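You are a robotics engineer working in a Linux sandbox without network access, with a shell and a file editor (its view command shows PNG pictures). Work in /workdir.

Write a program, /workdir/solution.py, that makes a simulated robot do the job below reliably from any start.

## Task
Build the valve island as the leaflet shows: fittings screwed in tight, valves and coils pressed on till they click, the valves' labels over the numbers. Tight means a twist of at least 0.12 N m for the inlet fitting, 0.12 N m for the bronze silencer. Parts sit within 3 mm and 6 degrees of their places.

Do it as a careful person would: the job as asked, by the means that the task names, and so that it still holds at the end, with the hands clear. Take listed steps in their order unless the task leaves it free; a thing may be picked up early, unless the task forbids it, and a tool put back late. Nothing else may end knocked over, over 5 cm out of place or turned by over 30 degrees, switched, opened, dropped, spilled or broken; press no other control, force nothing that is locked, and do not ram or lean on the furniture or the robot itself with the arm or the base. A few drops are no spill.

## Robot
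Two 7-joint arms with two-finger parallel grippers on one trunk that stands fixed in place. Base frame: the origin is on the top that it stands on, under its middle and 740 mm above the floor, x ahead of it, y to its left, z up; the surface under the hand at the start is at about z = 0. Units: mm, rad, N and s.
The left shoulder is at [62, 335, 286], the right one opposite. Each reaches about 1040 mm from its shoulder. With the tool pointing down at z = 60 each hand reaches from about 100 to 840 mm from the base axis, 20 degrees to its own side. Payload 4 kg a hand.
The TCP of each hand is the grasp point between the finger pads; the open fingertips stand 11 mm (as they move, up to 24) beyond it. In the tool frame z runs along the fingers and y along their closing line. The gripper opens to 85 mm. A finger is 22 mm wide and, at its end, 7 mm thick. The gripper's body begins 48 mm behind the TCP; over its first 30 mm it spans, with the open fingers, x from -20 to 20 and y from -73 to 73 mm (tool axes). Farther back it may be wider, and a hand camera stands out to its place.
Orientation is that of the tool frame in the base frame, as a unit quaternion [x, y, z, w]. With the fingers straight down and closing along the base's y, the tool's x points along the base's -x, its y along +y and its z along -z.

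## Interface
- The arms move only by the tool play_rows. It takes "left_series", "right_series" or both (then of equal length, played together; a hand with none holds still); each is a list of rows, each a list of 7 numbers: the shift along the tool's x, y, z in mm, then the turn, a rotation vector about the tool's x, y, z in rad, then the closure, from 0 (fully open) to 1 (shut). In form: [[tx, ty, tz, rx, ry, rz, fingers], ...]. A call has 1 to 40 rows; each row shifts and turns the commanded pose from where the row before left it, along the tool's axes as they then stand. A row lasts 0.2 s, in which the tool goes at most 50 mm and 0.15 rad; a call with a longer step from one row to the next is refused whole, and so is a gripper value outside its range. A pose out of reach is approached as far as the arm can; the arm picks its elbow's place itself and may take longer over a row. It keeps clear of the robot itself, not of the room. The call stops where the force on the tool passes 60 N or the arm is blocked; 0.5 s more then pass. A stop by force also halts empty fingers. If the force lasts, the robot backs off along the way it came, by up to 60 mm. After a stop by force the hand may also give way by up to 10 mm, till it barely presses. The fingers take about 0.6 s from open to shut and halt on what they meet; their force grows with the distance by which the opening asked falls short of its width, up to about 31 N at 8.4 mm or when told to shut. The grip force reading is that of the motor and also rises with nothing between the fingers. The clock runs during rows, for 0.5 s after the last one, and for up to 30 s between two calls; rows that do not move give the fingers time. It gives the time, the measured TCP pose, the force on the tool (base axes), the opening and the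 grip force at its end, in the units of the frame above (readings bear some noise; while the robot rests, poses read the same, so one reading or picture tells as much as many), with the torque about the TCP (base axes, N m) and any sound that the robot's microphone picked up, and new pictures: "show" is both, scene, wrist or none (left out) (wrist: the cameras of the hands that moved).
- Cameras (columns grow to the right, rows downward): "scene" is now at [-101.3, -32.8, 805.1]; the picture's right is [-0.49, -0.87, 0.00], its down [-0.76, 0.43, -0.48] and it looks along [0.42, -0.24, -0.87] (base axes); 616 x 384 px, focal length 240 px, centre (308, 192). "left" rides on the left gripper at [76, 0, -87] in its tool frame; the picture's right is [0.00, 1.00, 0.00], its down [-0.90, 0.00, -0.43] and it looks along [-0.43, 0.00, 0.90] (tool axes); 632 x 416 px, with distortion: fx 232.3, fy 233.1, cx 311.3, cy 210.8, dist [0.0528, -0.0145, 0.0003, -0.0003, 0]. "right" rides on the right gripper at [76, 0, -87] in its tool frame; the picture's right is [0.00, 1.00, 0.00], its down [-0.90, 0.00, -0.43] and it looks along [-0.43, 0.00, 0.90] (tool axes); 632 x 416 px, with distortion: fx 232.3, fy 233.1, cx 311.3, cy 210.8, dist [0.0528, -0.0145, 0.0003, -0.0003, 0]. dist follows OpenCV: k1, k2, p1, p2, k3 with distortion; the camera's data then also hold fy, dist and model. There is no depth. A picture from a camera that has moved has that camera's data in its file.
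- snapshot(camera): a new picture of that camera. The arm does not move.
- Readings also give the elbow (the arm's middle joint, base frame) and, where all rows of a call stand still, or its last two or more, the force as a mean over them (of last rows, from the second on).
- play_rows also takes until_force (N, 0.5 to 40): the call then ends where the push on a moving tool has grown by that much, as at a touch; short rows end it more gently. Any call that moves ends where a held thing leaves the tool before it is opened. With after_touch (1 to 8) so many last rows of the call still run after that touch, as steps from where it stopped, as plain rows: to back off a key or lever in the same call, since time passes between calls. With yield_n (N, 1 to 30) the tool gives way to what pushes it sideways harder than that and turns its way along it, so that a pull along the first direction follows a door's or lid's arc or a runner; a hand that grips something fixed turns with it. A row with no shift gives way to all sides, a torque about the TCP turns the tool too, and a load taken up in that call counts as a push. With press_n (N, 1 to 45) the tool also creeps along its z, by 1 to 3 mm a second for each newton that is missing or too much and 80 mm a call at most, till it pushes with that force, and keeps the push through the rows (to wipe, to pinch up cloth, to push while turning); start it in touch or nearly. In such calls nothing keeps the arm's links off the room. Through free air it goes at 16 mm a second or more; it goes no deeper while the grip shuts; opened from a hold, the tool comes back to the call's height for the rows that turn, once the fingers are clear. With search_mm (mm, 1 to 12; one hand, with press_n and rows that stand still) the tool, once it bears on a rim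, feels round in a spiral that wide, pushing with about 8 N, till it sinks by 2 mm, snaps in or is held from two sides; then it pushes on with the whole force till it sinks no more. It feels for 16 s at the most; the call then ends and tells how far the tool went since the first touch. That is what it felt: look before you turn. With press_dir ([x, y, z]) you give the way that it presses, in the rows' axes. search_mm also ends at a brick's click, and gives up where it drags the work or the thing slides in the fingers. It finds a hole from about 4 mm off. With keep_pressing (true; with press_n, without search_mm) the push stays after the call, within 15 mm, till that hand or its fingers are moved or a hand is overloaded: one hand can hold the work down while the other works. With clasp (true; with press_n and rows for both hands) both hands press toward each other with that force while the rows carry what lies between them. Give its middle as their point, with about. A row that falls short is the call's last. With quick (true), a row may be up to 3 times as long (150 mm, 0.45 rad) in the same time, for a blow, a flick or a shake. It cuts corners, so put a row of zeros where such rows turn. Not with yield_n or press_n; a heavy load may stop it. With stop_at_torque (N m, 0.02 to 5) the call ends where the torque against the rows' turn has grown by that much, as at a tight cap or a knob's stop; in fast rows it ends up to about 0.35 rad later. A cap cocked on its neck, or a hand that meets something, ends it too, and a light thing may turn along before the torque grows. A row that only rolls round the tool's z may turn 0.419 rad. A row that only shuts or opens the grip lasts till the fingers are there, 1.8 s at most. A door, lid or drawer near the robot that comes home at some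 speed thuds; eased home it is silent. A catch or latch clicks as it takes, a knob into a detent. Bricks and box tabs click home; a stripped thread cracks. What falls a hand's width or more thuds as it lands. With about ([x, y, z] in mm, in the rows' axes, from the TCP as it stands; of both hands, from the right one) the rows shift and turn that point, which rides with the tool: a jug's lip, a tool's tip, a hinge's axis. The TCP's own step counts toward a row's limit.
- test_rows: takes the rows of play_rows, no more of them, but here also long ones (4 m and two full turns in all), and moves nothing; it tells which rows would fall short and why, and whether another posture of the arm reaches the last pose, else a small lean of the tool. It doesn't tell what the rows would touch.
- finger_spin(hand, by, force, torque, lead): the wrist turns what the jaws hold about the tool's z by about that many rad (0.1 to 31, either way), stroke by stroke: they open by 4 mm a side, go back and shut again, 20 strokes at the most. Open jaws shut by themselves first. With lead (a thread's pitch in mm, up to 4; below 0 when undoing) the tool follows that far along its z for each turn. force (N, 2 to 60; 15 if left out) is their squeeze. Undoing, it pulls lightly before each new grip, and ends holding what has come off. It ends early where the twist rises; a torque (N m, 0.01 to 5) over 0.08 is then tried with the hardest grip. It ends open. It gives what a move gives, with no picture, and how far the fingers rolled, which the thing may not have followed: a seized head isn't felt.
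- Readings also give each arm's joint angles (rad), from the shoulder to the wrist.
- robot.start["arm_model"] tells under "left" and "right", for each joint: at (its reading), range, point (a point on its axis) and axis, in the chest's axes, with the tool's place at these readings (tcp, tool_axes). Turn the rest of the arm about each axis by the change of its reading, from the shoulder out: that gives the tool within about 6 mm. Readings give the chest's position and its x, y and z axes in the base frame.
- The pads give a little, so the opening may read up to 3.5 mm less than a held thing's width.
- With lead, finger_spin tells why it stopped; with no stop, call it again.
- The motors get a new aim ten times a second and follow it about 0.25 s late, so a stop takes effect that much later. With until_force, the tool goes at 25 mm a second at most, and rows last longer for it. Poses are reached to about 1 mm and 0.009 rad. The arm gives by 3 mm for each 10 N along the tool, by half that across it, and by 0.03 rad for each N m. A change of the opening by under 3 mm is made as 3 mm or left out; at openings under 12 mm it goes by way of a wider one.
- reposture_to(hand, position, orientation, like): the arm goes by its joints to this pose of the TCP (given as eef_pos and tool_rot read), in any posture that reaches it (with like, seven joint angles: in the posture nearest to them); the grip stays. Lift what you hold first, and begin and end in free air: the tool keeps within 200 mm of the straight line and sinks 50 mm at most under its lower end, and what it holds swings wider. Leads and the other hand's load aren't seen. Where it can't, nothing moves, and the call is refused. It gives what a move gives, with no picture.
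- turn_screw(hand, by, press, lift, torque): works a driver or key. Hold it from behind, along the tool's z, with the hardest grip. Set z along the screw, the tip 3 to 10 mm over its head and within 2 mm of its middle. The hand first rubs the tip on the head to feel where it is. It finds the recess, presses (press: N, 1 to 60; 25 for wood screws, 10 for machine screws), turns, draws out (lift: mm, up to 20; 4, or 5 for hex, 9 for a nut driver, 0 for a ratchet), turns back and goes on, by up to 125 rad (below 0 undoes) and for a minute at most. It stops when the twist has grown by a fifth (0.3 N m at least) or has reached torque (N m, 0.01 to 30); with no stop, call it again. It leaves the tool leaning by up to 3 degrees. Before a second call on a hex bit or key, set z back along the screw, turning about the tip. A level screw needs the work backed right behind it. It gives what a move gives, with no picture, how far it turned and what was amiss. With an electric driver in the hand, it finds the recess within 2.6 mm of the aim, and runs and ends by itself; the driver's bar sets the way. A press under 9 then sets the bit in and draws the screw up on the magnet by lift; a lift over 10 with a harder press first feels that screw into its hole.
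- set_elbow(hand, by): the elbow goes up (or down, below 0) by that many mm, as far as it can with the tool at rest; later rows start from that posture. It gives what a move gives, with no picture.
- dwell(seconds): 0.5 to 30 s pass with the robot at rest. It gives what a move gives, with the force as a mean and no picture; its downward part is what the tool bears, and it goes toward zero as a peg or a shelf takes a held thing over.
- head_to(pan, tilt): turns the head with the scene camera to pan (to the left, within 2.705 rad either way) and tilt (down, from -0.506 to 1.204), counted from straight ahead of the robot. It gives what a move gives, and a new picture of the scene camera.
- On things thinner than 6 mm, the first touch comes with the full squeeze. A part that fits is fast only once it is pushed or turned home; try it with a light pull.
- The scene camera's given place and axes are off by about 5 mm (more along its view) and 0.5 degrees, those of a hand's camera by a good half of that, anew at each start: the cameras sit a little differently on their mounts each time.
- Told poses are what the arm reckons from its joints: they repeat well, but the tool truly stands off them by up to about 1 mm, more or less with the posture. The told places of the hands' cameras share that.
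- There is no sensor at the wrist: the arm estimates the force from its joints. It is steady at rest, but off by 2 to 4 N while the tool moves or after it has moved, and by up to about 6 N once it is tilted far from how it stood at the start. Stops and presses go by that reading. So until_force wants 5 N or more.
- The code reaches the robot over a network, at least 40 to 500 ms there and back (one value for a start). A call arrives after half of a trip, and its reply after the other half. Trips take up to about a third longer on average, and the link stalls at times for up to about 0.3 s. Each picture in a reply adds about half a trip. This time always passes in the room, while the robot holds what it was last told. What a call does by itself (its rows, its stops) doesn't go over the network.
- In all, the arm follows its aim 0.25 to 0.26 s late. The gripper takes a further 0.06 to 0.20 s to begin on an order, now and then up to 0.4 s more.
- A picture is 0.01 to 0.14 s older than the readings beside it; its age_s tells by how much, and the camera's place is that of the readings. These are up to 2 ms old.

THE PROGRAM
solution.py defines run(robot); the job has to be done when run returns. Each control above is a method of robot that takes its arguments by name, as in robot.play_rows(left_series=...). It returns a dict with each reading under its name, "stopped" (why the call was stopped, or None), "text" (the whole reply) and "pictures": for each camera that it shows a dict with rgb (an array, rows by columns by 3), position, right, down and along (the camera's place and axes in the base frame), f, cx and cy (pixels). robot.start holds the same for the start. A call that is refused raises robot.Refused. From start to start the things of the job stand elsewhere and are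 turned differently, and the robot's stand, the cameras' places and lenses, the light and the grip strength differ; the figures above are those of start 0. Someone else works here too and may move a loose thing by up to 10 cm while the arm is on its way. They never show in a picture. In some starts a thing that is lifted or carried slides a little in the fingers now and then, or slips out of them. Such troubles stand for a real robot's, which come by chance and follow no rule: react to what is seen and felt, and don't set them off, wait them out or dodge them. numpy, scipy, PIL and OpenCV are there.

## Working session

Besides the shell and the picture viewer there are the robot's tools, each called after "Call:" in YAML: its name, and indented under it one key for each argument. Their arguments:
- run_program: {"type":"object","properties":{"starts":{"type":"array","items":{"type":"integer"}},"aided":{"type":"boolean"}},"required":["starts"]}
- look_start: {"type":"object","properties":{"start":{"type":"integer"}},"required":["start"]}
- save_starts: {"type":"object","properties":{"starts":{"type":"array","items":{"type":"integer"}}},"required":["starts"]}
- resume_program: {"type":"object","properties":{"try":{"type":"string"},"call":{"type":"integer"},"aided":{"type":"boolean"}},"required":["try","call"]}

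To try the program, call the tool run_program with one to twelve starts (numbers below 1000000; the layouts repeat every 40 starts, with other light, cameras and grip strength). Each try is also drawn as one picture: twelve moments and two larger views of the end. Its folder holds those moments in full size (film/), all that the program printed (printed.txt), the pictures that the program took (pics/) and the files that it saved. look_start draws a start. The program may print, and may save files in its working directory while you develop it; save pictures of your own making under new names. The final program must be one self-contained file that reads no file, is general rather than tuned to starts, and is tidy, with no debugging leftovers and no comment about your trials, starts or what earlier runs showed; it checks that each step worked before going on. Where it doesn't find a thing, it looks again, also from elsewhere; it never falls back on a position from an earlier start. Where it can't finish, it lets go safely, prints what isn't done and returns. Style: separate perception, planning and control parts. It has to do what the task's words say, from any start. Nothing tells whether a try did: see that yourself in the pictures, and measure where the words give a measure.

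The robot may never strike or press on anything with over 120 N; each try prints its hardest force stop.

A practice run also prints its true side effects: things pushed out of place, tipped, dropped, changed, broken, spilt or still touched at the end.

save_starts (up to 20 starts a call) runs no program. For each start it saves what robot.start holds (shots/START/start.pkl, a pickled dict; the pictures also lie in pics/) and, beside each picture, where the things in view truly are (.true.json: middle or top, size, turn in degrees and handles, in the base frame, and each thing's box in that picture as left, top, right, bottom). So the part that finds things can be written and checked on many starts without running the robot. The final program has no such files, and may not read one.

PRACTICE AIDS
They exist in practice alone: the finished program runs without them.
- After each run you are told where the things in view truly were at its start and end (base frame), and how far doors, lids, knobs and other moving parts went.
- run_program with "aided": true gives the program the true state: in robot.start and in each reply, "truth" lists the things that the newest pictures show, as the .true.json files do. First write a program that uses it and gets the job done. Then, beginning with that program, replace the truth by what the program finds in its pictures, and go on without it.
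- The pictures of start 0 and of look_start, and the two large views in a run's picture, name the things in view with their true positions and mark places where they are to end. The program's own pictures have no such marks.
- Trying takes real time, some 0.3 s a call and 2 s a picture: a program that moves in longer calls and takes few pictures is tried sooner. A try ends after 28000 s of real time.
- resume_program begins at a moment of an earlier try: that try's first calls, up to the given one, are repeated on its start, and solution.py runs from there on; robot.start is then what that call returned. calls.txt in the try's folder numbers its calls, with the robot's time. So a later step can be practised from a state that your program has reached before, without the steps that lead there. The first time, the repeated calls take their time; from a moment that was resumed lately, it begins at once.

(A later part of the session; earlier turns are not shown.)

```bash
cd /workdir && cat dev/p0*.py dev/p1*.py dev/p2*.py
```

```text
"""Builds the valve island: fittings screwed in, valves and coils pressed on.

The parts of this file, in order: geometry, shapes, perception, planning, control, the job.
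Units are mm, rad and N. A pose is a 4 x 4 matrix that maps a thing's frame into the base frame.
"""
from collections import Counter, namedtuple
from functools import cached_property, lru_cache
from itertools import islice, product

import cv2
import numpy as np
from scipy.spatial.transform import Rotation

# ======================================================================================
# Geometry
# ======================================================================================

X, Y, Z = np.eye(3)
DEG = np.pi / 180


def unit(v):
    v = np.asarray(v, float)
    return v / np.maximum(np.linalg.norm(v, axis=-1, keepdims=True), 1e-12)


def pose(axes=None, origin=(0, 0, 0)):
    T = np.eye(4)
    if axes is not None:
        T[:3, :3] = axes
    T[:3, 3] = origin
    return T


def shift(x=0.0, y=0.0, z=0.0):
    return pose(None, (x, y, z))


def turn(axis, angle):
    return pose(cv2.Rodrigues(np.asarray(axis, float) * angle)[0])


def twist(motion):
    """The pose for a shift (first three numbers) and a rotation vector (last three)."""
    motion = np.asarray(motion, float)
    return pose(cv2.Rodrigues(motion[3:].copy())[0], motion[:3])


def inverse(T):
    return pose(T[:3, :3].T, -T[:3, :3].T @ T[:3, 3])


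def carry(T, points):
    return np.asarray(points, float) @ T[:3, :3].T + T[:3, 3]


def aim(z, x, origin=(0, 0, 0)):
    """The pose with this z axis whose x axis is nearest to x."""
    z = unit(z)
    x = unit(np.asarray(x, float) - z * np.dot(x, z))
    return pose(np.column_stack([x, np.cross(z, x), z]), origin)


def heading(angle):
    return np.array([np.cos(angle), np.sin(angle), 0.0])


def bearing(v):
    return float(np.arctan2(v[1], v[0]))


def rotation_between(A, B):
    """The rotation vector, in A's axes, that turns pose A into pose B."""
    return Rotation.from_matrix(A[:3, :3].T @ B[:3, :3]).as_rotvec()


def angle_between(A, B):
    return float(np.linalg.norm(rotation_between(A, B)))


def distance(A, B):
    return float(np.linalg.norm(A[:3, 3] - B[:3, 3]))


def blend(A, B, share):
    """The pose that share of the way from A to B."""
    T = A @ turn(rotation_between(A, B), share)
    T[:3, 3] = A[:3, 3] + share * (B[:3, 3] - A[:3, 3])
    return T


def raised(T, height):
    return shift(z=height) @ T


def ground(centre, reach, spacing, z=0.0):
    """A square grid of points on a level."""
    steps = np.arange(-reach, reach + spacing / 2, spacing)
    return np.stack(np.meshgrid(centre[0] + steps, centre[1] + steps, z, indexing="ij"), -1)[:, :, 0]


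def wrap(angle):
    return (angle + np.pi) % (2 * np.pi) - np.pi


# ======================================================================================
# Shapes: what the things look like and how much room they take
# ======================================================================================

class Solid:
    """A convex piece between two level rings of corners, each in anticlockwise order."""

    def __init__(self, low, high, paint, smooth=False, top_paint=None, lines="all"):
        """lines tells which of its edges pictures are searched for: all, outline, top or none."""
        self.low, self.high = np.asarray(low, float), np.asarray(high, float)
        self.paint, self.top_paint, self.smooth, self.lines = paint, top_paint, smooth, lines
        self.sides = unit(np.cross(np.roll(self.low, -1, 0) - self.low, self.high - self.low))
        self.normals = np.vstack([self.sides, -Z, Z])
        self.offsets = np.r_[(self.sides * self.low).sum(1), -self.low[0, 2], self.high[0, 2]]

    def edges(self):
        """Each edge's two ends, the normals of its two faces, and whether it is a crease."""
        for k, side in enumerate(self.sides):
            following, crease = (k + 1) % len(self.sides), self.lines != "outline"
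            if self.lines != "none":
                yield self.high[k], self.high[following], side, Z, crease
            if self.lines in ("all", "outline"):
                yield self.low[k], self.low[following], side, -Z, crease
                yield self.low[k], self.high[k], side, self.sides[k - 1], crease and not self.smooth

    def skin(self, spacing):
        """Points spread evenly over the faces, each with its normal and its paint."""
        height = self.high[0, 2] - self.low[0, 2]
        lengths = np.linalg.norm(np.roll(self.low, -1, 0) - self.low, axis=1)
        marks = np.r_[0, np.cumsum(lengths)]
        for way, share in product(marks[-1] * middles(marks[-1], spacing), middles(height, spacing)):
            k = np.searchsorted(marks, way) - 1
            ring = self.low + share * (self.high - self.low)
            step = (ring[(k + 1) % len(ring)] - ring[k]) * (way - marks[k]) / lengths[k]
            yield ring[k] + step, self.sides[k], self.paint
        top_paint = self.paint if self.top_paint is None else self.top_paint
        for ring, normal, paint in ((self.low, -Z, self.paint), (self.high, Z, top_paint)):
            start, size = ring.min(0), np.ptp(ring, axis=0)
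            for a, b in product(middles(size[0], spacing), middles(size[1], spacing)):
                point = start + size * (a, b, 0)
                if (self.normals @ point - self.offsets).max() < 1e-6:
                    yield point, normal, paint


def middles(length, spacing):
    """The middles, as shares of a length, of its equal pieces of about that spacing."""
    count = max(1, int(length / spacing + 0.537))
    return (np.arange(count) + 0.5) / count


def circle(radius, z, at=(0, 0), corners=20):
    angles = np.arange(corners) * 2 * np.pi / corners
    return np.column_stack([at[0] + radius * np.cos(angles), at[1] + radius * np.sin(angles),
                            np.full(corners, z)])


def box(xs, ys, zs, paint=None, **style):
    rings = [[(xs[0], ys[0], z), (xs[1], ys[0], z), (xs[1], ys[1], z), (xs[0], ys[1], z)] for z in zs]
    return Solid(*rings, paint, **style)


def centred_box(length, width, zs, paint=None, **style):
    return box((-length / 2, length / 2), (-width / 2, width / 2), zs, paint, **style)


def rod(radii, zs, paint=None, at=(0, 0), **style):
    radii = np.broadcast_to(radii, 2)
    return Solid(circle(radii[0], zs[0], at), circle(radii[1], zs[1], at), paint, True, **style)


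def hexagon(flats, zs, paint):
    return Solid(*(circle(flats / np.sqrt(3), z, corners=6) for z in zs), paint)


class Shape:
    """Solids in one frame, with rings drawn on their top faces and spots of other paint."""

    def __init__(self, solids, rings=(), spots=(), spacing=2.5, grain=4.0):
        self.solids = solids
        self.normals = np.vstack([solid.normals for solid in solids])
        self.offsets = np.concatenate([solid.offsets for solid in solids])
        self.starts = np.cumsum([0] + [len(solid.offsets) for solid in solids[:-1]])
        self.corners = np.vstack([ring for solid in solids for ring in (solid.low, solid.high)])
        self.middle = (self.corners.min(0) + self.corners.max(0)) / 2
        self.radius = np.linalg.norm(self.corners - self.middle, axis=1).max()
        edges = [edge for solid in solids for edge in solid.edges()]
        edges += [(a, b, Z, Z, True) for ring in rings for a, b in zip(ring, np.roll(ring, -1, 0))]
        marks = [(a + share * (b - a), unit(b - a), first, second, crease)
                 for a, b, first, second, crease in edges
                 for share in middles(np.linalg.norm(b - a), spacing)]
        if marks:
            self.edge, self.tangent, self.first, self.second, self.crease = map(np.array, zip(*marks))
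        marks = [(*mark, k) for k, solid in enumerate(solids) if solid.paint for mark in solid.skin(grain) if mark[2]]
        if marks:
            outer = self.depth(np.array([mark[0] + 0.3 * mark[1] for mark in marks])) > 0
            marks = [mark for mark, keep in zip(marks, outer) if keep] + [(*spot, len(solids)) for spot in spots]
            self.skin, self.facing, self.paint, self.piece = map(np.array, zip(*marks))

    def depth(self, points):
        """About how far each point is outside the shape; below zero inside it."""
        heights = points @ self.normals.T - self.offsets
        return np.maximum.reduceat(heights, self.starts, axis=-1).min(-1)

    def hides(self, points, eye, margin=-0.15):
        """Whether the shape, grown by the margin, is in the way from the eye to each point."""
        room = self.offsets + margin - self.normals @ eye
        rate = (points - eye) @ self.normals.T
        share = room / np.where(np.abs(rate) < 1e-9, 1e-9, rate)
        enter = np.maximum.reduceat(np.where(rate < -1e-9, share, 0), self.starts, axis=1)
        leave = np.minimum.reduceat(np.where(rate < -1e-9, 1, share), self.starts, axis=1)
        return (enter < np.minimum(leave, 1)).any(1)

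    def edges_seen(self, eye):
        """The indices of the edge points that show from this eye."""
        sight = eye - self.edge
        first, second = (sight * self.first).sum(1) > 0, (sight * self.second).sum(1) > 0
        index = np.flatnonzero((first ^ second) | (self.crease & first))
        return index[~self.hides(self.edge[index], eye)]

    def outline_seen(self, eye, gap):
        """Points that show from this eye just outside the shape's outline."""
        sight = unit(eye - self.edge)
        first, second = (sight * self.first).sum(1), (sight * self.second).sum(1)
        outward = unit(np.abs(second)[:, None] * self.first + np.abs(first)[:, None] * self.second)
        beyond = (self.edge + gap * outward - 60 * sight)[first * second < 0]
        return beyond[~self.hides(beyond, eye, gap / 2)]

    def skin_seen(self, eye):
        """The indices of the surface points that show from this eye, and their weights.

        A point counts by how squarely it shows, and for more on a small piece.
        """
        square = (unit(eye - self.skin) * self.facing).sum(1)
        index = np.flatnonzero(square > 0.15)
        index = index[~self.hides(self.skin[index], eye)]
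        areas = np.bincount(self.piece[index], square[index])
        return index, square[index] / np.sqrt(areas[self.piece[index]] + 3)


# --- The work -------------------------------------------------------------------------
# The manifold's frame: origin on the bench under its middle, x away from the numbers,
# y towards the inlet. A part's frame: origin under its foot, z up as it is fitted; a
# valve's label is at its -x end.

DECK = 30.0
PIN_X, PIN_HEIGHT = (-20.0, 8.0), 6.5
STATION_Y = [38.0 * (2.5 - k) for k in range(6)]
INLET_PORT, EXHAUST_PORTS = (0.0, 143.0), [(25.0, -143.0), (-25.0, -143.0)]
RACK_TOP, RACK_HOLES = 12.0, [(0.0, y) for y in (-55.0, 0.0, 55.0)]
VALVE_TOP, STEM_TOP, STEM_X = 26.0, 47.0, 26.0
COIL_HEIGHT = 22.0
THREAD = 8.0

# The leaflet: the valves from station 1 to 6, each with its number of stems.
VALVE_ROW = [("red", 2), ("white", 1), ("blue", 2), ("yellow", 1), ("green", 1), ("orange", 2)]

MANIFOLD = Shape(
    [centred_box(90, 326, (0, DECK), "pale", lines="top"), centred_box(96, 356, (0, 6), lines="none")]
    + [rod((4.0, 3.3), (DECK, DECK + PIN_HEIGHT - 0.3), None, at, lines="outline")
       for at in product(PIN_X, STATION_Y)],
    rings=[circle(6.7, DECK - 0.9, at) for at in [INLET_PORT] + EXHAUST_PORTS], spacing=4, grain=12)
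RACK = Shape(
    [centred_box(36, 156, (0, RACK_TOP), "slate", lines="top"), centred_box(40, 176, (0, 3), lines="none")],
    rings=[circle(6.8, RACK_TOP, at) for at in RACK_HOLES], spacing=3, grain=8)
VALVE_BODY = Shape([centred_box(82, 20, (0, VALVE_TOP))], spacing=1000)


class Kind:
    """A sort of part. rests lists its poses on the bench, one for each way it can lie there."""

    def __init__(self, name, family, shape, rests, paints, stems=()):
        self.name, self.family, self.shape = name, family, shape
        self.rests, self.paints, self.stems = rests, paints, stems
        self.tilt_doubt = (2 if family == "valve" else 4) * DEG


def rest_of(T):
    return "upright" if T[2, 2] > 0.7 else "inverted" if T[2, 2] < -0.7 else "lying"


def valve_kind(colour, count):
    paint, stems = "pale" if colour == "white" else colour, (STEM_X, -STEM_X)[:count]
    solids = [centred_box(82, 20, (0, 8), "pale"), centred_box(82, 20, (8, VALVE_TOP), paint)]
    solids += [rod(4.2, (VALVE_TOP, STEM_TOP - 1), "pale", (x, 0), lines="outline") for x in stems]
    lying = [shift(z=10) @ turn(X, side * 90 * DEG) @ shift(z=-17) for side in (1, -1)[:3 - count]]
    return Kind(colour + " valve", "valve", Shape(solids), [np.eye(4)] + lying, (paint,), stems)


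def fitting_kind(name, head, droop, paints):
    solids = [rod(6, (0, THREAD), "bronze", lines="outline"), hexagon(20, (THREAD, 20), paints[0])] + head
    lying = shift(z=11.5) @ turn(Y, 90 * DEG + droop) @ shift(z=-20)
    on_head = shift(z=head[-1].high[0, 2]) @ turn(X, np.pi)
    return Kind(name, "fitting", Shape(solids, spacing=2, grain=3.5), [np.eye(4), lying, on_head], paints)


def coil_kind():
    ring = [(point, Z, "pale") for point in circle(7.4, COIL_HEIGHT, corners=12)]
    bore = [(point, Z, "dark") for point in circle(2.5, COIL_HEIGHT, corners=5)]
    solids = [rod(10.7, (0, COIL_HEIGHT), "dark", top_paint="", lines="outline"),
              rod(11.05, (13.5, 18.5), "bronze", top_paint="", lines="none")]
    shape = Shape(solids, [circle(9.45, COIL_HEIGHT), circle(5.45, COIL_HEIGHT)], ring + bore, 2, 4.4)
    lying = shift(z=10.7) @ turn(Y, 90 * DEG) @ shift(z=-COIL_HEIGHT / 2)
    on_head = shift(z=COIL_HEIGHT) @ turn(X, np.pi)
    return Kind("coil", "coil", shape, [np.eye(4), lying, on_head], ("dark", "pale"))


VALVES = [valve_kind(colour, count) for colour, count in VALVE_ROW]
INLET = fitting_kind("inlet fitting", [rod(9.5, (20, 32), "pale"), rod(9.7, (32, 36), "blue")],
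                     0.0, ("pale", "blue"))
SILENCER = fitting_kind("silencer", [rod((8.7, 7.7), (20, 43.5), "bronze")], 7 * DEG, ("bronze",))
COIL = coil_kind()

Seat = namedtuple("Seat", "name kind place")
"""Where a part belongs, in the manifold's frame."""

# The leaflet's steps, in their order.
STEPS = [
    [Seat("inlet fitting", INLET, shift(*INLET_PORT, DECK - THREAD))],
    [Seat(f"silencer {k + 1}", SILENCER, shift(*port, DECK - THREAD)) for k, port in enumerate(EXHAUST_PORTS)],
    [Seat(f"{kind.name} at station {k + 1}", kind, shift(0, STATION_Y[k], DECK)) for k, kind in enumerate(VALVES)],
    [Seat(f"{'rear' if x > 0 else 'front'} coil at station {k + 1}", COIL, shift(x, STATION_Y[k], DECK + VALVE_TOP))
     for k, kind in enumerate(VALVES) for x in kind.stems],
]
NEEDED = Counter(seat.kind for step in STEPS for seat in step)


# --- The robot ------------------------------------------------------------------------

HANDS = ("left", "right")
FULL_OPENING = 85.0
HAND_CAMERA = aim((-0.430, 0, 0.903), Y, (76.35, 0, -86.8))
PALM = [box((-20, 20), (-45, 45), (-95, -47)), rod(41, (-170, -88)),
        box((-57, -30), (-20, 20), (-118, -73))]
CAMERA_BODY = [box((67, 104), (-14, 14), (-112, -73)), box((35, 91), (-47, 47), (-162, -132))]
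MAST = Shape([box((-110, 40), (-28, 28), (0, 900)), rod(62, (0, 14))], spacing=1000)
COLUMN = Shape([rod(52, (0, 335))], spacing=1000)


def finger_reach(width):
    """How far the fingertips stand beyond the TCP at this opening."""
    return np.sqrt(57.5 ** 2 - (width / 2 - 5.5) ** 2) - 33.0


def fingers(width, pieces):
    """Boxes for both fingers; a piece is its half width, its span outward and its span up."""
    tip = finger_reach(width)
    return [box((-half, half), sorted(side * (width / 2 + np.array(out))), (tip - up[1], tip - up[0]))
            for side in (1, -1) for half, out, up in pieces]


@lru_cache(maxsize=None)
def hand_solids(width):
    pieces = [(11, (0, 7), (0, 37.5)), (7, (7, 13), (7, 26)), (14, (4, 22), (26, 44))]
    links = [box((-19, 19), sorted((side * max(width / 2 - 14, 3), side * min(width / 2 + 43, 73))),
                 (-92, finger_reach(width) - 41)) for side in (1, -1)]
    return fingers(width, pieces) + links + PALM


@lru_cache(maxsize=None)
def hand_outline(width):
    """The hand as it blocks its own camera."""
    return Shape(hand_solids(width), spacing=1000)


def pads(width):
    """The finger pads as the hand's camera sees them."""
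    solids = []
    for pad in fingers(width, [(10.8, (0.1, 6.8), (4.0, 38.0))]):
        tip = pad.high * (0.7, 1, 1) + (0, 0, 3.0)
        solids += [pad, Solid(pad.high, tip, None, lines="outline")]
    return Shape(solids, spacing=2)


def ball_angles(turns, sign):
    """The angles about z, y and z that make up these rotations; the middle one has that sign."""
    return np.column_stack([np.arctan2(sign * turns[:, 1, 2], sign * turns[:, 0, 2]),
                            sign * np.arccos(np.clip(turns[:, 2, 2], -1, 1)),
                            np.arctan2(sign * turns[:, 2, 1], -sign * turns[:, 2, 0])])


class Arm:
    """The kinematics of one arm, for many postures at once."""

    LINKS = ((0, 1, 52), (1, 3, 52), (3, 5, 48), (5, 6, 44))

    def __init__(self, model, chest):
        self.at = np.array(model["at"])
        self.limits = np.array(model["range"])
        self.points = carry(chest, model["point"])
        self.axes = unit(np.array(model["axis"]) @ chest[:3, :3].T)
        x, _, z = model["tool_axes"]
        self.tool = chest @ aim(z, x, model["tcp"])
        self.foot = self.points[0] * (1, 1, 0)
        (tool,), (points,), (axes,) = self.forward(np.zeros(7))
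        self.signs = np.sign(axes.sum(1))
        self.shoulder = self.foot + Z * points[1, 2]
        self.lengths = np.diff([points[1, 2], points[3, 2], points[5, 2], tool[2, 3]])
        self.mounting = tool[:3, :3]

    def forward(self, joints):
        """The tool poses, and the points and directions of the joints' axes."""
        joints = np.atleast_2d(joints)
        R, t = np.broadcast_to(np.eye(3), (len(joints), 3, 3)), np.zeros((len(joints), 3))
        points, axes = [], []
        for point, axis, angle in zip(self.points, self.axes, (joints - self.at).T[:, :, None, None]):
            points.append(R @ point + t)
            axes.append(R @ axis)
            K = np.cross(np.eye(3), axis)
            R = R @ (np.eye(3) + np.sin(angle) * K + (1 - np.cos(angle)) * (K @ K))
            t = points[-1] - R @ point
        T = np.tile(np.eye(4), (len(joints), 1, 1))
        T[:, :3, :3], T[:, :3, 3] = R, t
        return T @ self.tool, np.stack(points, 1), np.stack(axes, 1)

    def backward(self, tools, swivel, wrist):
        """The joint angles for tool poses, not numbers where those are too far or too near.

        swivel is the elbow's angle from its highest place, wrist the sign of the wrist's bend.
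        """
        upper, fore, hand = self.lengths
        span = tools[:, :3, 3] - hand * tools[:, :3, 2] - self.shoulder
        far, along = np.linalg.norm(span, axis=1, keepdims=True), unit(span)
        cosine = (upper ** 2 + far ** 2 - fore ** 2) / (2 * upper * far)
        cosine = np.where(np.abs(cosine) < 1, cosine, np.nan)
        up, swivel = unit(Z - along * along[:, 2:]), np.reshape(swivel, (-1, 1))
        out = up * np.cos(swivel) + np.cross(along, up) * np.sin(swivel)
        first = along * cosine + out * np.sqrt(1 - cosine ** 2)
        second, hinge = (span - upper * first) / fore, np.cross(out, along)
        above, below = (np.stack([np.cross(hinge, link), hinge, link], -1) for link in (first, second))
        rest = below.transpose(0, 2, 1) @ tools[:, :3, :3] @ self.mounting.T
        return self.signs * np.column_stack([
            ball_angles(above, np.where(above[:, 2, 0] < 0, 1, -1)),
            np.arccos(np.clip((first * second).sum(1), -1, 1)), ball_angles(rest, wrist)])

    def swivel(self, joints):
        """The elbow's angle from its highest place."""
        points = self.forward(joints)[1][0]
        along, elbow = unit(points[5] - points[1]), points[3] - points[1]
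        up = unit(Z - along * along[2])
        return np.arctan2(elbow @ np.cross(along, up), elbow @ up)

    def allows(self, joints, slack):
        return ((joints > self.limits[:, 0] + slack) & (joints < self.limits[:, 1] - slack)).all(-1)

    def hanging(self, towards, reach, height, roll):
        """The posture with the tool pointing down at that bearing, reach and height from the foot."""
        tool = aim(-Z, Y, self.foot + reach * heading(towards) + height * Z)
        return np.r_[self.backward(tool[None], 0, 1)[0, :6], roll]

    def parked(self, joints):
        """The posture in which the arm waits, out at its own side."""
        return self.hanging(np.sign(self.foot[1]) * 100 * DEG, 330, 360, np.clip(joints[6], -2.5, 2.5))

    def vias(self, start, goal):
        """High postures by way of which the arm may get from one posture to another."""
        ends = [bearing(tool[:3, 3] - self.foot) for tool in self.forward([start, goal])[0]]
        return [self.hanging(ends[0] + share * (ends[1] - ends[0]), reach, height, (start[6] + goal[6]) / 2)
                for share in (0.15, 0.5, 0.85) for reach, height in ((200, 360), (360, 360), (330, 180))]

    def links(self, joints):
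        """The two ends and the radius of each of the arm's links."""
        points = self.forward(joints)[1]
        points[:, 0] = self.foot
        return [(points[:, a], points[:, b], radius) for a, b, radius in self.LINKS]

    def outline(self, joints):
        """The links as shapes with their poses."""
        return [(link_shape(round(np.linalg.norm(b - a), -1), radius), aim(b[0] - a[0], (0.6, 0.7, 0.01), a[0]))
                for a, b, radius in self.links(joints)]


@lru_cache(maxsize=None)
def link_shape(length, radius):
    ends = [circle(radius + 16, z, corners=8) for z in (-radius, length + radius)]
    return Shape([Solid(*ends, None, lines="none")])
```

```bash
cd /workdir && cat dev/p3*.py
```

```text
# ======================================================================================
# Perception
# ======================================================================================

def cloud(paint, share, mean, spread, ties):
    """A cluster of a paint's colours (see View.colours), from its spreads and their correlations."""
    ab, av, bv = ties
    covariance = np.outer(spread, spread) * [[1, ab, av], [ab, 1, bv], [av, bv, 1]]
    return paint, share, mean, np.linalg.inv(np.linalg.cholesky(covariance))


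#CLOUDS
PAINT_CLOUDS = [cloud(*row) for row in [
    ("mat", 3.86, (0.01, 0.0, 0.01), (0.02, 0.017, 0.065), (0.5, -0.1, 0.0)),
    ("mat", 0.14, (0.02, 0.01, -0.24), (0.023, 0.02, 0.13), (0.4, -0.1, 0.1)),
    ("mat", 0.05, (0.02, -0.01, -0.65), (0.03, 0.03, 0.25), (0.3, 0.0, 0.0)),
    ("pale", 1.1, (0.2, 0.08, 0.54), (0.027, 0.033, 0.242), (-0.5, -0.2, 0.5)),
    ("pale", 0.35, (0.1, -0.01, -0.3), (0.054, 0.04, 0.249), (0.4, 0.5, 0.6)),
    ("pale", 0.05, (0.32, -0.05, -0.04), (0.117, 0.127, 0.269), (-0.2, -0.2, 0.1)),
    ("dark", 0.53, (0.1, 0.06, -1.75), (0.094, 0.089, 0.275), (0.6, -0.5, -0.6)),
    ("dark", 0.47, (0.15, -0.14, -1.08), (0.12, 0.116, 0.389), (-0.6, -0.2, 0.4)),
    ("slate", 0.25, (0.19, 0.15, -0.6), (0.025, 0.025, 0.17), (0.2, 0.0, 0.0)),
    ("bronze", 0.53, (0.39, -0.38, 0.07), (0.07, 0.104, 0.324), (-0.8, -0.5, 0.7)),
    ("bronze", 0.47, (0.26, -0.34, -0.5), (0.086, 0.14, 0.231), (-0.6, 0.0, 0.2)),
    ("red", 0.4, (1.07, 0.06, -0.13), (0.148, 0.048, 0.183), (-0.4, -0.3, 0.3)),
    ("red", 0.1, (0.89, -0.02, -0.89), (0.322, 0.052, 0.299), (-0.2, -0.4, 0.2)),
    ("blue", 0.44, (-0.16, 0.63, -0.05), (0.109, 0.081, 0.2), (-0.7, 0.3, -0.1)),
    ("blue", 0.16, (-0.21, 0.47, -0.62), (0.168, 0.203, 0.337), (-0.9, 0.4, -0.5)),
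    ("yellow", 0.42, (0.4, -1.03, 0.21), (0.043, 0.259, 0.176), (-0.3, -0.1, 0.3)),
    ("yellow", 0.08, (0.34, -0.89, -0.6), (0.084, 0.391, 0.287), (-0.8, -0.3, 0.5)),
    ("green", 0.4, (-0.36, -0.22, -0.13), (0.119, 0.064, 0.156), (0.8, 0.3, 0.3)),
    ("green", 0.1, (-0.36, -0.26, -0.92), (0.198, 0.121, 0.298), (0.9, 0.6, 0.6)),
    ("orange", 0.41, (0.83, -0.46, 0.08), (0.065, 0.139, 0.167), (-0.7, -0.2, 0.3)),
    ("orange", 0.09, (0.74, -0.5, -0.79), (0.178, 0.231, 0.232), (-0.9, -0.3, 0.3)),
]]
#END


def sample(image, pixels):
    """An image's values at fractional pixels, given in an array of any shape."""
    flat = np.asarray(pixels, np.float32).reshape(-1, 2)
    rows = np.zeros((len(flat) // 1024 + 1, 1024, 2), np.float32)
    rows.reshape(-1, 2)[:len(flat)] = flat
    values = cv2.remap(image, rows, None, cv2.INTER_LINEAR, borderMode=cv2.BORDER_REPLICATE)
    return values.reshape(-1, *image.shape[2:])[:len(flat)].reshape(pixels.shape[:-1] + image.shape[2:])


class View:
    """A picture with its camera's pose and lens.

    robot and things list the shapes, each with its pose, that are known to block its sight.
    """

    def __init__(self, picture, camera, robot=(), things=(), known_mat=None):
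        self.robot, self.things, self.known_mat = list(robot), list(things), known_mat
        self.rgb = np.asarray(picture["rgb"])[..., :3].astype(np.float32)
        self.camera, self.eye = camera, camera[:3, 3]
        self.focal = np.array([picture["f"], picture.get("fy", picture["f"])])
        self.centre = np.array([picture["cx"], picture["cy"]]) - 0.5
        self.lens = np.array(picture.get("dist", np.zeros(5)), float)
        self.size = np.array(self.rgb.shape[1::-1])
        self.tone = cv2.GaussianBlur(np.sqrt(self.rgb + 4), (0, 0), 0.6)

    def project(self, points):
        local = carry(inverse(self.camera), points)
        flat = np.clip(local[..., :2] / np.maximum(local[..., 2:], 1e-3), -1.7, 1.7)
        x, y = flat[..., 0], flat[..., 1]
        k1, k2, p1, p2, k3 = self.lens
        r2 = np.minimum(x * x + y * y, 3.2)
        gain = 1 + r2 * (k1 + r2 * (k2 + r2 * k3))
        bent = np.stack([x * gain + 2 * p1 * x * y + p2 * (r2 + 2 * x * x),
                         y * gain + 2 * p2 * x * y + p1 * (r2 + 2 * y * y)], -1)
        return bent * self.focal + self.centre

    def scale(self, points):
        """Millimetres per pixel at these points."""
        return np.linalg.norm(np.asarray(points) - self.eye, axis=-1) / self.focal[0]

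    def on_bench(self, points):
        """Where the lines of sight through these points meet the bench."""
        return self.eye + (points - self.eye) * self.eye[2] / np.maximum(self.eye[2] - points[..., 2:], 5)

    def frames(self, points, border=4):
        """Whether each point is in the picture."""
        pixels = self.project(points)
        return ((pixels > border) & (pixels < self.size - 1 - border)).all(-1)

    def shows(self, points, skip=None):
        """Whether each point is in the picture and behind no known thing."""
        seen, blockers = self.frames(points), [thing for thing in self.robot + self.things if thing[0] is not skip]
        if blockers:
            offsets = np.array([carry(T, shape.middle) for shape, T in blockers]) - self.eye
            aside = (offsets ** 2).sum(1) - np.maximum(unit(points - self.eye) @ offsets.T, 0) ** 2
            near = seen[..., None] & (aside < [shape.radius ** 2 for shape, _ in blockers])
            for k in np.flatnonzero(near.reshape(-1, len(offsets)).any(0)):
                (shape, T), risk = blockers[k], near[..., k]
                seen[risk] &= ~shape.hides(carry(inverse(T), points[risk]), carry(inverse(T), self.eye), 0.4)
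        return seen

    @cached_property
    def logs(self):
        """Per pixel, on a log scale: red to green, blue to green, brightness."""
        red, green, blue = np.log(cv2.GaussianBlur(self.rgb, (0, 0), 0.6) + 10).transpose(2, 0, 1)
        return np.dstack([red - green, blue - green, (red + green + blue) / 3])

    @cached_property
    def mat(self):
        """The mat's colour; at first sight, the greenest that fills a good part of the picture."""
        logs, mat = self.logs[::6, ::6].reshape(-1, 3), self.known_mat
        if mat is None:
            lit = logs[logs[:, 2] > np.percentile(logs[:, 2], 90) - 1.1]
            mat = np.median(lit[lit[:, 0] <= np.percentile(lit[:, 0], 20)], 0)
        alike = logs[(np.abs(logs - mat) < (0.06, 0.06, 0.7)).all(1)]
        return np.median(alike, 0) if len(alike) > 200 else mat

    @cached_property
    def colours(self):
        """The logs against the mat's, with the unevenness of the light taken out."""
        colours = self.logs - self.mat
        coarse = colours[4::8, 4::8]
        on_mat = (np.abs(coarse) < (0.07, 0.07, 0.9)).all(2).astype(np.float32)
        light = cv2.GaussianBlur(on_mat * coarse[..., 2], (0, 0), 3) / (cv2.GaussianBlur(on_mat, (0, 0), 3) + 0.02)
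        colours[..., 2] -= cv2.resize(light, tuple(self.size))
        return colours

    @cached_property
    def paints(self):
        """Per paint, a picture of how likely each pixel shows it."""
        odds = {}
        for paint, share, mean, inverse_spread in PAINT_CLOUDS:
            miss = cv2.transform(self.colours - np.float32(mean), np.float32(inverse_spread))
            cloud = np.float32(share * np.linalg.det(inverse_spread)) / (1 + (miss * miss).sum(2) / 6) ** 4.5
            odds[paint] = odds.get(paint, 0) + cloud
        total = sum(odds.values()) + np.float32(1e-4)
        return {paint: cloud / total for paint, cloud in odds.items()}


Edges = namedtuple("Edges", "index target normal weight")


def find_edges(view, shape, T, reach):
    """For each edge point that shows, the picture's edge within reach pixels across it."""
    index = shape.edges_seen(carry(inverse(T), view.eye))
    index = index[view.shows(carry(T, shape.edge[index]), skip=shape)]
    pixels = view.project(carry(T, shape.edge[index]))
    along = view.project(carry(T, shape.edge[index] + 0.5 * shape.tangent[index])) - pixels
    along = unit(along)
    normal = along[:, ::-1] * (1, -1)
    steps = np.arange(-np.ceil(2 * reach) - 2, np.ceil(2 * reach) + 3) * 0.5
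    lines = pixels[:, None] + steps[:, None] * normal[:, None]
    profile = sum(sample(view.tone, lines + side * along[:, None]) for side in (-0.8, 0, 0.8)) / 3
    slope = np.linalg.norm(profile[:, 2:] - profile[:, :-2], axis=2)
    before, at, after, steps = slope[:, :-2], slope[:, 1:-1], slope[:, 2:], steps[2:-2]
    worth = np.where((at >= before) & (at > after), at / (at + 0.6), 0) * np.exp(-(steps / reach) ** 2)
    best = np.arange(len(index)), worth.argmax(1)
    before, at, after = before[best], at[best], after[best]
    offset = steps[best[1]] + 0.25 * np.clip((after - before) / np.maximum(2 * at - before - after, 1e-6), -1, 1)
    weight = np.where(worth[best] > 0, at ** 2 / (at ** 2 + 0.45 ** 2), 0)
    return Edges(index, pixels + offset[:, None] * normal, normal, weight)


def edge_misses(view, shape, T, edges):
    return ((view.project(carry(T, shape.edge[edges.index])) - edges.target) * edges.normal).sum(1)


def settle(misses, weight, values, spread, tolerance):
    """One robust Gauss-Newton step; spread is how far each value is expected from zero."""
    base = misses(values)
    slopes = np.column_stack([(misses(values + 0.01 * step) - base) / 0.01 for step in np.diag(spread)])
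    weight = weight / (1 + (base / tolerance) ** 2) ** 2
    normal = slopes.T @ (slopes * weight[:, None]) + np.eye(len(spread))
    return values - spread * np.linalg.solve(normal, slopes.T @ (weight * base) + values / spread)


def refine(pieces, posed, spread, reaches):
    """The pose that best lays shapes' edges on the pictures'.

    A piece is a view, a shape and the shape's place in the frame that is sought; posed maps
    free values, each expected within its spread of zero, to that frame's pose.
    """
    values, spread = np.zeros(len(spread)), np.array(spread, float)
    for reach in reaches:
        found = [find_edges(view, shape, posed(values) @ place, reach) for view, shape, place in pieces]

        def misses(values):
            T = posed(values)
            return np.concatenate([edge_misses(view, shape, T @ place, edges)
                                   for (view, shape, place), edges in zip(pieces, found)])

        values = settle(misses, np.concatenate([edges.weight for edges in found]), values, spread, reach / 2)
    return posed(values)


def refine_resting(view, shape, T, reaches, rolls=False):
    """Refines a pose by sliding and swivelling it on its support, and maybe by rolling it."""
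    middle = carry(T, shape.middle)

    def posed(values):
        moved = shift(*(middle + (*values[:2], 0))) @ turn(Z, values[2]) @ shift(*-middle) @ T
        return moved @ turn(Z, values[3]) if rolls else moved

    return refine([(view, shape, np.eye(4))], posed, (4, 4, 0.1, 0.3)[:3 + rolls], reaches)


def edge_support(view, shape, T):
    """The share of the shape's visible edges that the picture bears out."""
    edges = find_edges(view, shape, T, 1.5)
    fit = edges.weight * np.exp(-(edge_misses(view, shape, T, edges) / 1.1) ** 2)
    return float(fit.mean()) if len(fit) else 0.0


def paint_agreement(view, shape, index, pixels):
    """How likely the pixels (one for each skin point, along the last axis) have that point's paint."""
    agreement = np.zeros(pixels.shape[:-1])
    for paint in set(shape.paint[index]):
        own = shape.paint[index] == paint
        agreement[..., own] = sample(view.paints[paint], pixels[..., own, :])
    return agreement


class Sighting:
    """How well a picture bears out a part at a pose, each from 0 to 1.

    share is how much of it shows; paint and edge are how well its colours and edges agree;
    free is how much of what shows next to it, known things apart, is bare mat.
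    """

    def __init__(self, view, kind, T):
        self.kind, self.pose, shape = kind, T, kind.shape
        eye, self.scale = carry(inverse(T), view.eye), view.scale(carry(T, shape.middle))
        index, weight = shape.skin_seen(eye)
        points = carry(T, shape.skin[index])
        shown = weight * view.shows(points, skip=shape)
        self.share = shown.sum() / max(weight.sum(), 1e-6)
        self.paint = shown @ paint_agreement(view, shape, index, view.project(points)) / max(shown.sum(), 1e-6)
        self.edge = edge_support(view, shape, T)
        around = view.on_bench(carry(T, shape.outline_seen(eye, 1.5 + 2.5 * self.scale)))
        mat = sample(view.paints["mat"], view.project(around[view.shows(around, skip=shape)]))
        self.free = (mat.sum() + 3) / (len(mat) + 4)
        self.merit = self.paint ** 2 * self.edge * np.sqrt(self.free)
        self.credible = self.share > 0.5 and self.paint > 0.6 and self.edge > 0.27
        self.convincing = self.credible and self.share > 0.6 and self.free > 0.55 and self.merit > 0.18


def sight(view, kind, T):
    """Fits a resting part to the picture, starting from a pose near its true one."""
    reach = np.clip(3.0 / view.scale(T[:3, 3]), 2, 5)
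    T = refine_resting(view, kind.shape, T, (reach, reach, 0.7 * reach, 1.5))
    rolls = kind.family == "fitting" and rest_of(T) == "lying"
    if kind.family == "fitting":
        T = max((T @ turn(Z, roll * DEG) for roll in range(0, 60, 10)),
                key=lambda rolled: edge_support(view, kind.shape, rolled))
    return Sighting(view, kind, refine_resting(view, kind.shape, T, (1.5, 1.2), rolls))


def best_sighting(view, kind, place):
    """The best way to see a part of this kind resting about this place, or None."""
    shape, trials = kind.shape, []
    slides = (ground((0, 0), 4, 1) * (4.0 if kind.family == "valve" else 2.5)).reshape(-1, 1, 3)
    for rest, resting in enumerate(kind.rests):
        is_round = kind.family != "valve" and rest_of(resting) != "lying"
        for yaw in [0] if is_round else np.arange(24) * 15 * DEG:
            T = turn(Z, yaw) @ resting
            T = shift(*((place - carry(T, shape.middle)) * (1, 1, 0))) @ T
            eye = carry(inverse(T), view.eye)
            index, weight = (values[::1 + len(values) // 100] for values in shape.skin_seen(eye))
            inside = paint_agreement(view, shape, index, view.project(carry(T, shape.skin[index]) + slides))
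            around = view.on_bench(carry(T, shape.outline_seen(eye, 5)[::4]))
            free = sample(view.paints["mat"], view.project(around + slides)).mean(1)
            scores = inside @ weight / weight.sum() * (0.6 + 0.4 * free)
            trials.append((scores.max(), rest, yaw, shift(*slides[scores.argmax(), 0]) @ T))
    trials.sort(key=lambda trial: -trial[0])
    chosen = []
    for score, rest, yaw, T in trials:
        fresh = all(rest != other[0] or abs(wrap(yaw - other[1])) > 20 * DEG for other in chosen)
        if fresh and score > max(0.35, 0.75 * trials[0][0]) and len(chosen) < 6:
            chosen.append((rest, yaw, T))
    best = best_of(sight(view, kind, T) for _, _, T in chosen)
    return polished(view, best) if best and best.credible else best


def polished(view, seen):
    """The best fit from starts all round a sighting."""
    nudges = [shift(*(seen.kind.shape.radius / 9 * heading(angle * DEG))) for angle in range(0, 360, 60)]
    return best_of([seen] + [sight(view, seen.kind, nudge @ seen.pose) for nudge in nudges])


def best_of(sightings):
    return max(filter(None, sightings), key=lambda seen: seen.merit, default=None)


def seeds(view, kind, grid, pixels, allowed):
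    """The middles of the patches with the kind's paints, in a grid of points that show at these pixels."""
    blur = (8.0 if kind.family == "valve" else 5.0) / np.linalg.norm(grid[0, 1] - grid[0, 0])
    shares = [cv2.GaussianBlur(sample(view.paints[paint], pixels) * allowed, (0, 0), blur) for paint in kind.paints]
    strength = sum(shares)
    mixed = np.min([cv2.GaussianBlur(share, (0, 0), blur) for share in shares], 0) > 0.025
    peaks = (strength >= cv2.dilate(strength, np.ones((7, 7)))) & (strength > 0.4) & mixed
    points, weights, middles = grid[strength > 0.25], strength[strength > 0.25], []
    for middle in grid[peaks][np.argsort(-strength[peaks])]:
        for _ in range(3):
            near = np.linalg.norm(points - middle, axis=1) < kind.shape.radius
            middle = np.average(points[near], 0, weights[near])
        if all(np.linalg.norm(middle - other) > 8 for other in middles):
            middles.append(middle)
    return middles


def find_block(view, shape, centre, reach):
    """The likeliest pose of a long block of one paint within reach of a place, and its score (0 to 1)."""
    block, spacing = shape.solids[0], 5.0
    half = block.high.max(0)
    grid = ground(centre, reach + half[1], spacing, half[2])
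    votes = (sample(view.paints[block.paint], view.project(grid)) - 0.5) * view.shows(grid, skip=shape)
    offsets, trials = ground((0, 0), spacing * (half[1] // spacing + 8), spacing), []
    for yaw in np.arange(-90, 90, 3) * DEG:
        outside = (np.abs(carry(turn(Z, -yaw), offsets)) - half)[..., :2].max(-1)
        inner, band = outside < 0, (outside >= 0) & (outside < 24)
        scores = cv2.filter2D(np.float32(votes), -1, inner / inner.sum() - band / band.sum(),
                              borderType=cv2.BORDER_CONSTANT)
        trials.append((shift(*grid.reshape(-1, 3)[scores.argmax(), :2]) @ turn(Z, yaw), float(scores.max())))
    return max(trials, key=lambda trial: trial[1])


def fit_block(view, shape, rough):
    """The exact pose of a block, whichever way round it lies, and how well its edges agree."""
    starts = [rough @ shift(x, y) for x, y in product((-7, 0, 7), (-9, 0, 9))]
    near = max((refine_resting(view, shape, T, (5, 4, 3, 2)) for T in starts),
               key=lambda T: edge_support(view, shape, T))
    poses = [refine_resting(view, shape, near @ turn(Z, yaw), (4, 3, 2, 1.5, 1.2)) for yaw in (0, np.pi)]
    return max(((T, edge_support(view, shape, T)) for T in poses), key=lambda fit: fit[1])


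def label_evidence(view, kind, T):
    """Above zero where the picture has a coloured valve's label at its -x end, below at the other."""
    plain, painted = (next(np.array(mean[:2]) for paint, _, mean, _ in PAINT_CLOUDS if paint == wanted)
                      for wanted in ("pale", kind.paints[0]))
    for end in (-1, 1):
        points = carry(T, [(41 * end, y, z) for y in range(-5, 6, 2) for z in range(14, 21, 2)])
        square = unit(view.eye - points.mean(0)) @ T[:3, 0] * end
        if 12 * square / view.scale(points[0]) > 4 and view.shows(points, skip=kind.shape).all():
            hue = sample(view.colours, view.project(points))[:, :2].mean(0)
            tint = (hue - plain) @ (painted - plain) / np.sum((painted - plain) ** 2)
            return end * float(np.clip((tint - 0.45) / 0.2, -1, 1))
    return 0.0


def stem_evidence(view, kind, T):
    """Above zero where the picture has a valve's only stem at its +x end, below at the other."""
    eye, evidence = carry(inverse(T), view.eye), 0.0
    for end in (-1, 1):
        points = carry(T, [(STEM_X * end, 0, z) for z in range(30, 45, 2)])
        behind = view.on_bench(points)
        free = view.shows(behind, skip=kind.shape) & ~VALVE_BODY.hides(carry(inverse(T), behind), eye, 2)
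        pixels = view.project(points[free])
        evidence += end * (sample(view.paints["pale"], pixels) - sample(view.paints["mat"], pixels)).sum() / 6
    return float(evidence)


class HandCamera:
    """A hand's camera, whose true place on the hand is learnt from how it sees the open pads."""

    def __init__(self):
        self.place, self.pad_views, self.mat = HAND_CAMERA, [], None

    def learn(self, picture, width):
        if width < FULL_OPENING - 2 or len(self.pad_views) >= 5:
            return
        self.pad_views.append((View(picture, np.eye(4)), pads(width), np.eye(4)))

        def fitted(start, views, reaches):
            return inverse(refine(views, lambda values: inverse(start @ twist(values)),
                                  (3, 3, 3, 0.005, 0.005, 0.005), reaches))

        def support(place):
            return sum(edge_support(view, shape, inverse(place)) for view, shape, _ in self.pad_views)

        starts = [HAND_CAMERA @ shift(*offset) for offset in product((-4, 0, 4), (-4, 0, 4), (-8, -3, 3, 8))]
        places = [fitted(start, self.pad_views[-1:], (8, 5, 3, 2)) for start in starts[:36 * (len(self.pad_views) < 3)]]
        best = max(places + [self.place], key=support)
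        self.place = fitted(pose(HAND_CAMERA[:3, :3], best[:3, 3]), self.pad_views, (4, 3, 2, 1.5, 1.2, 1.2))


def told_camera(picture):
    return aim(picture["along"], picture["right"], picture["position"])
```

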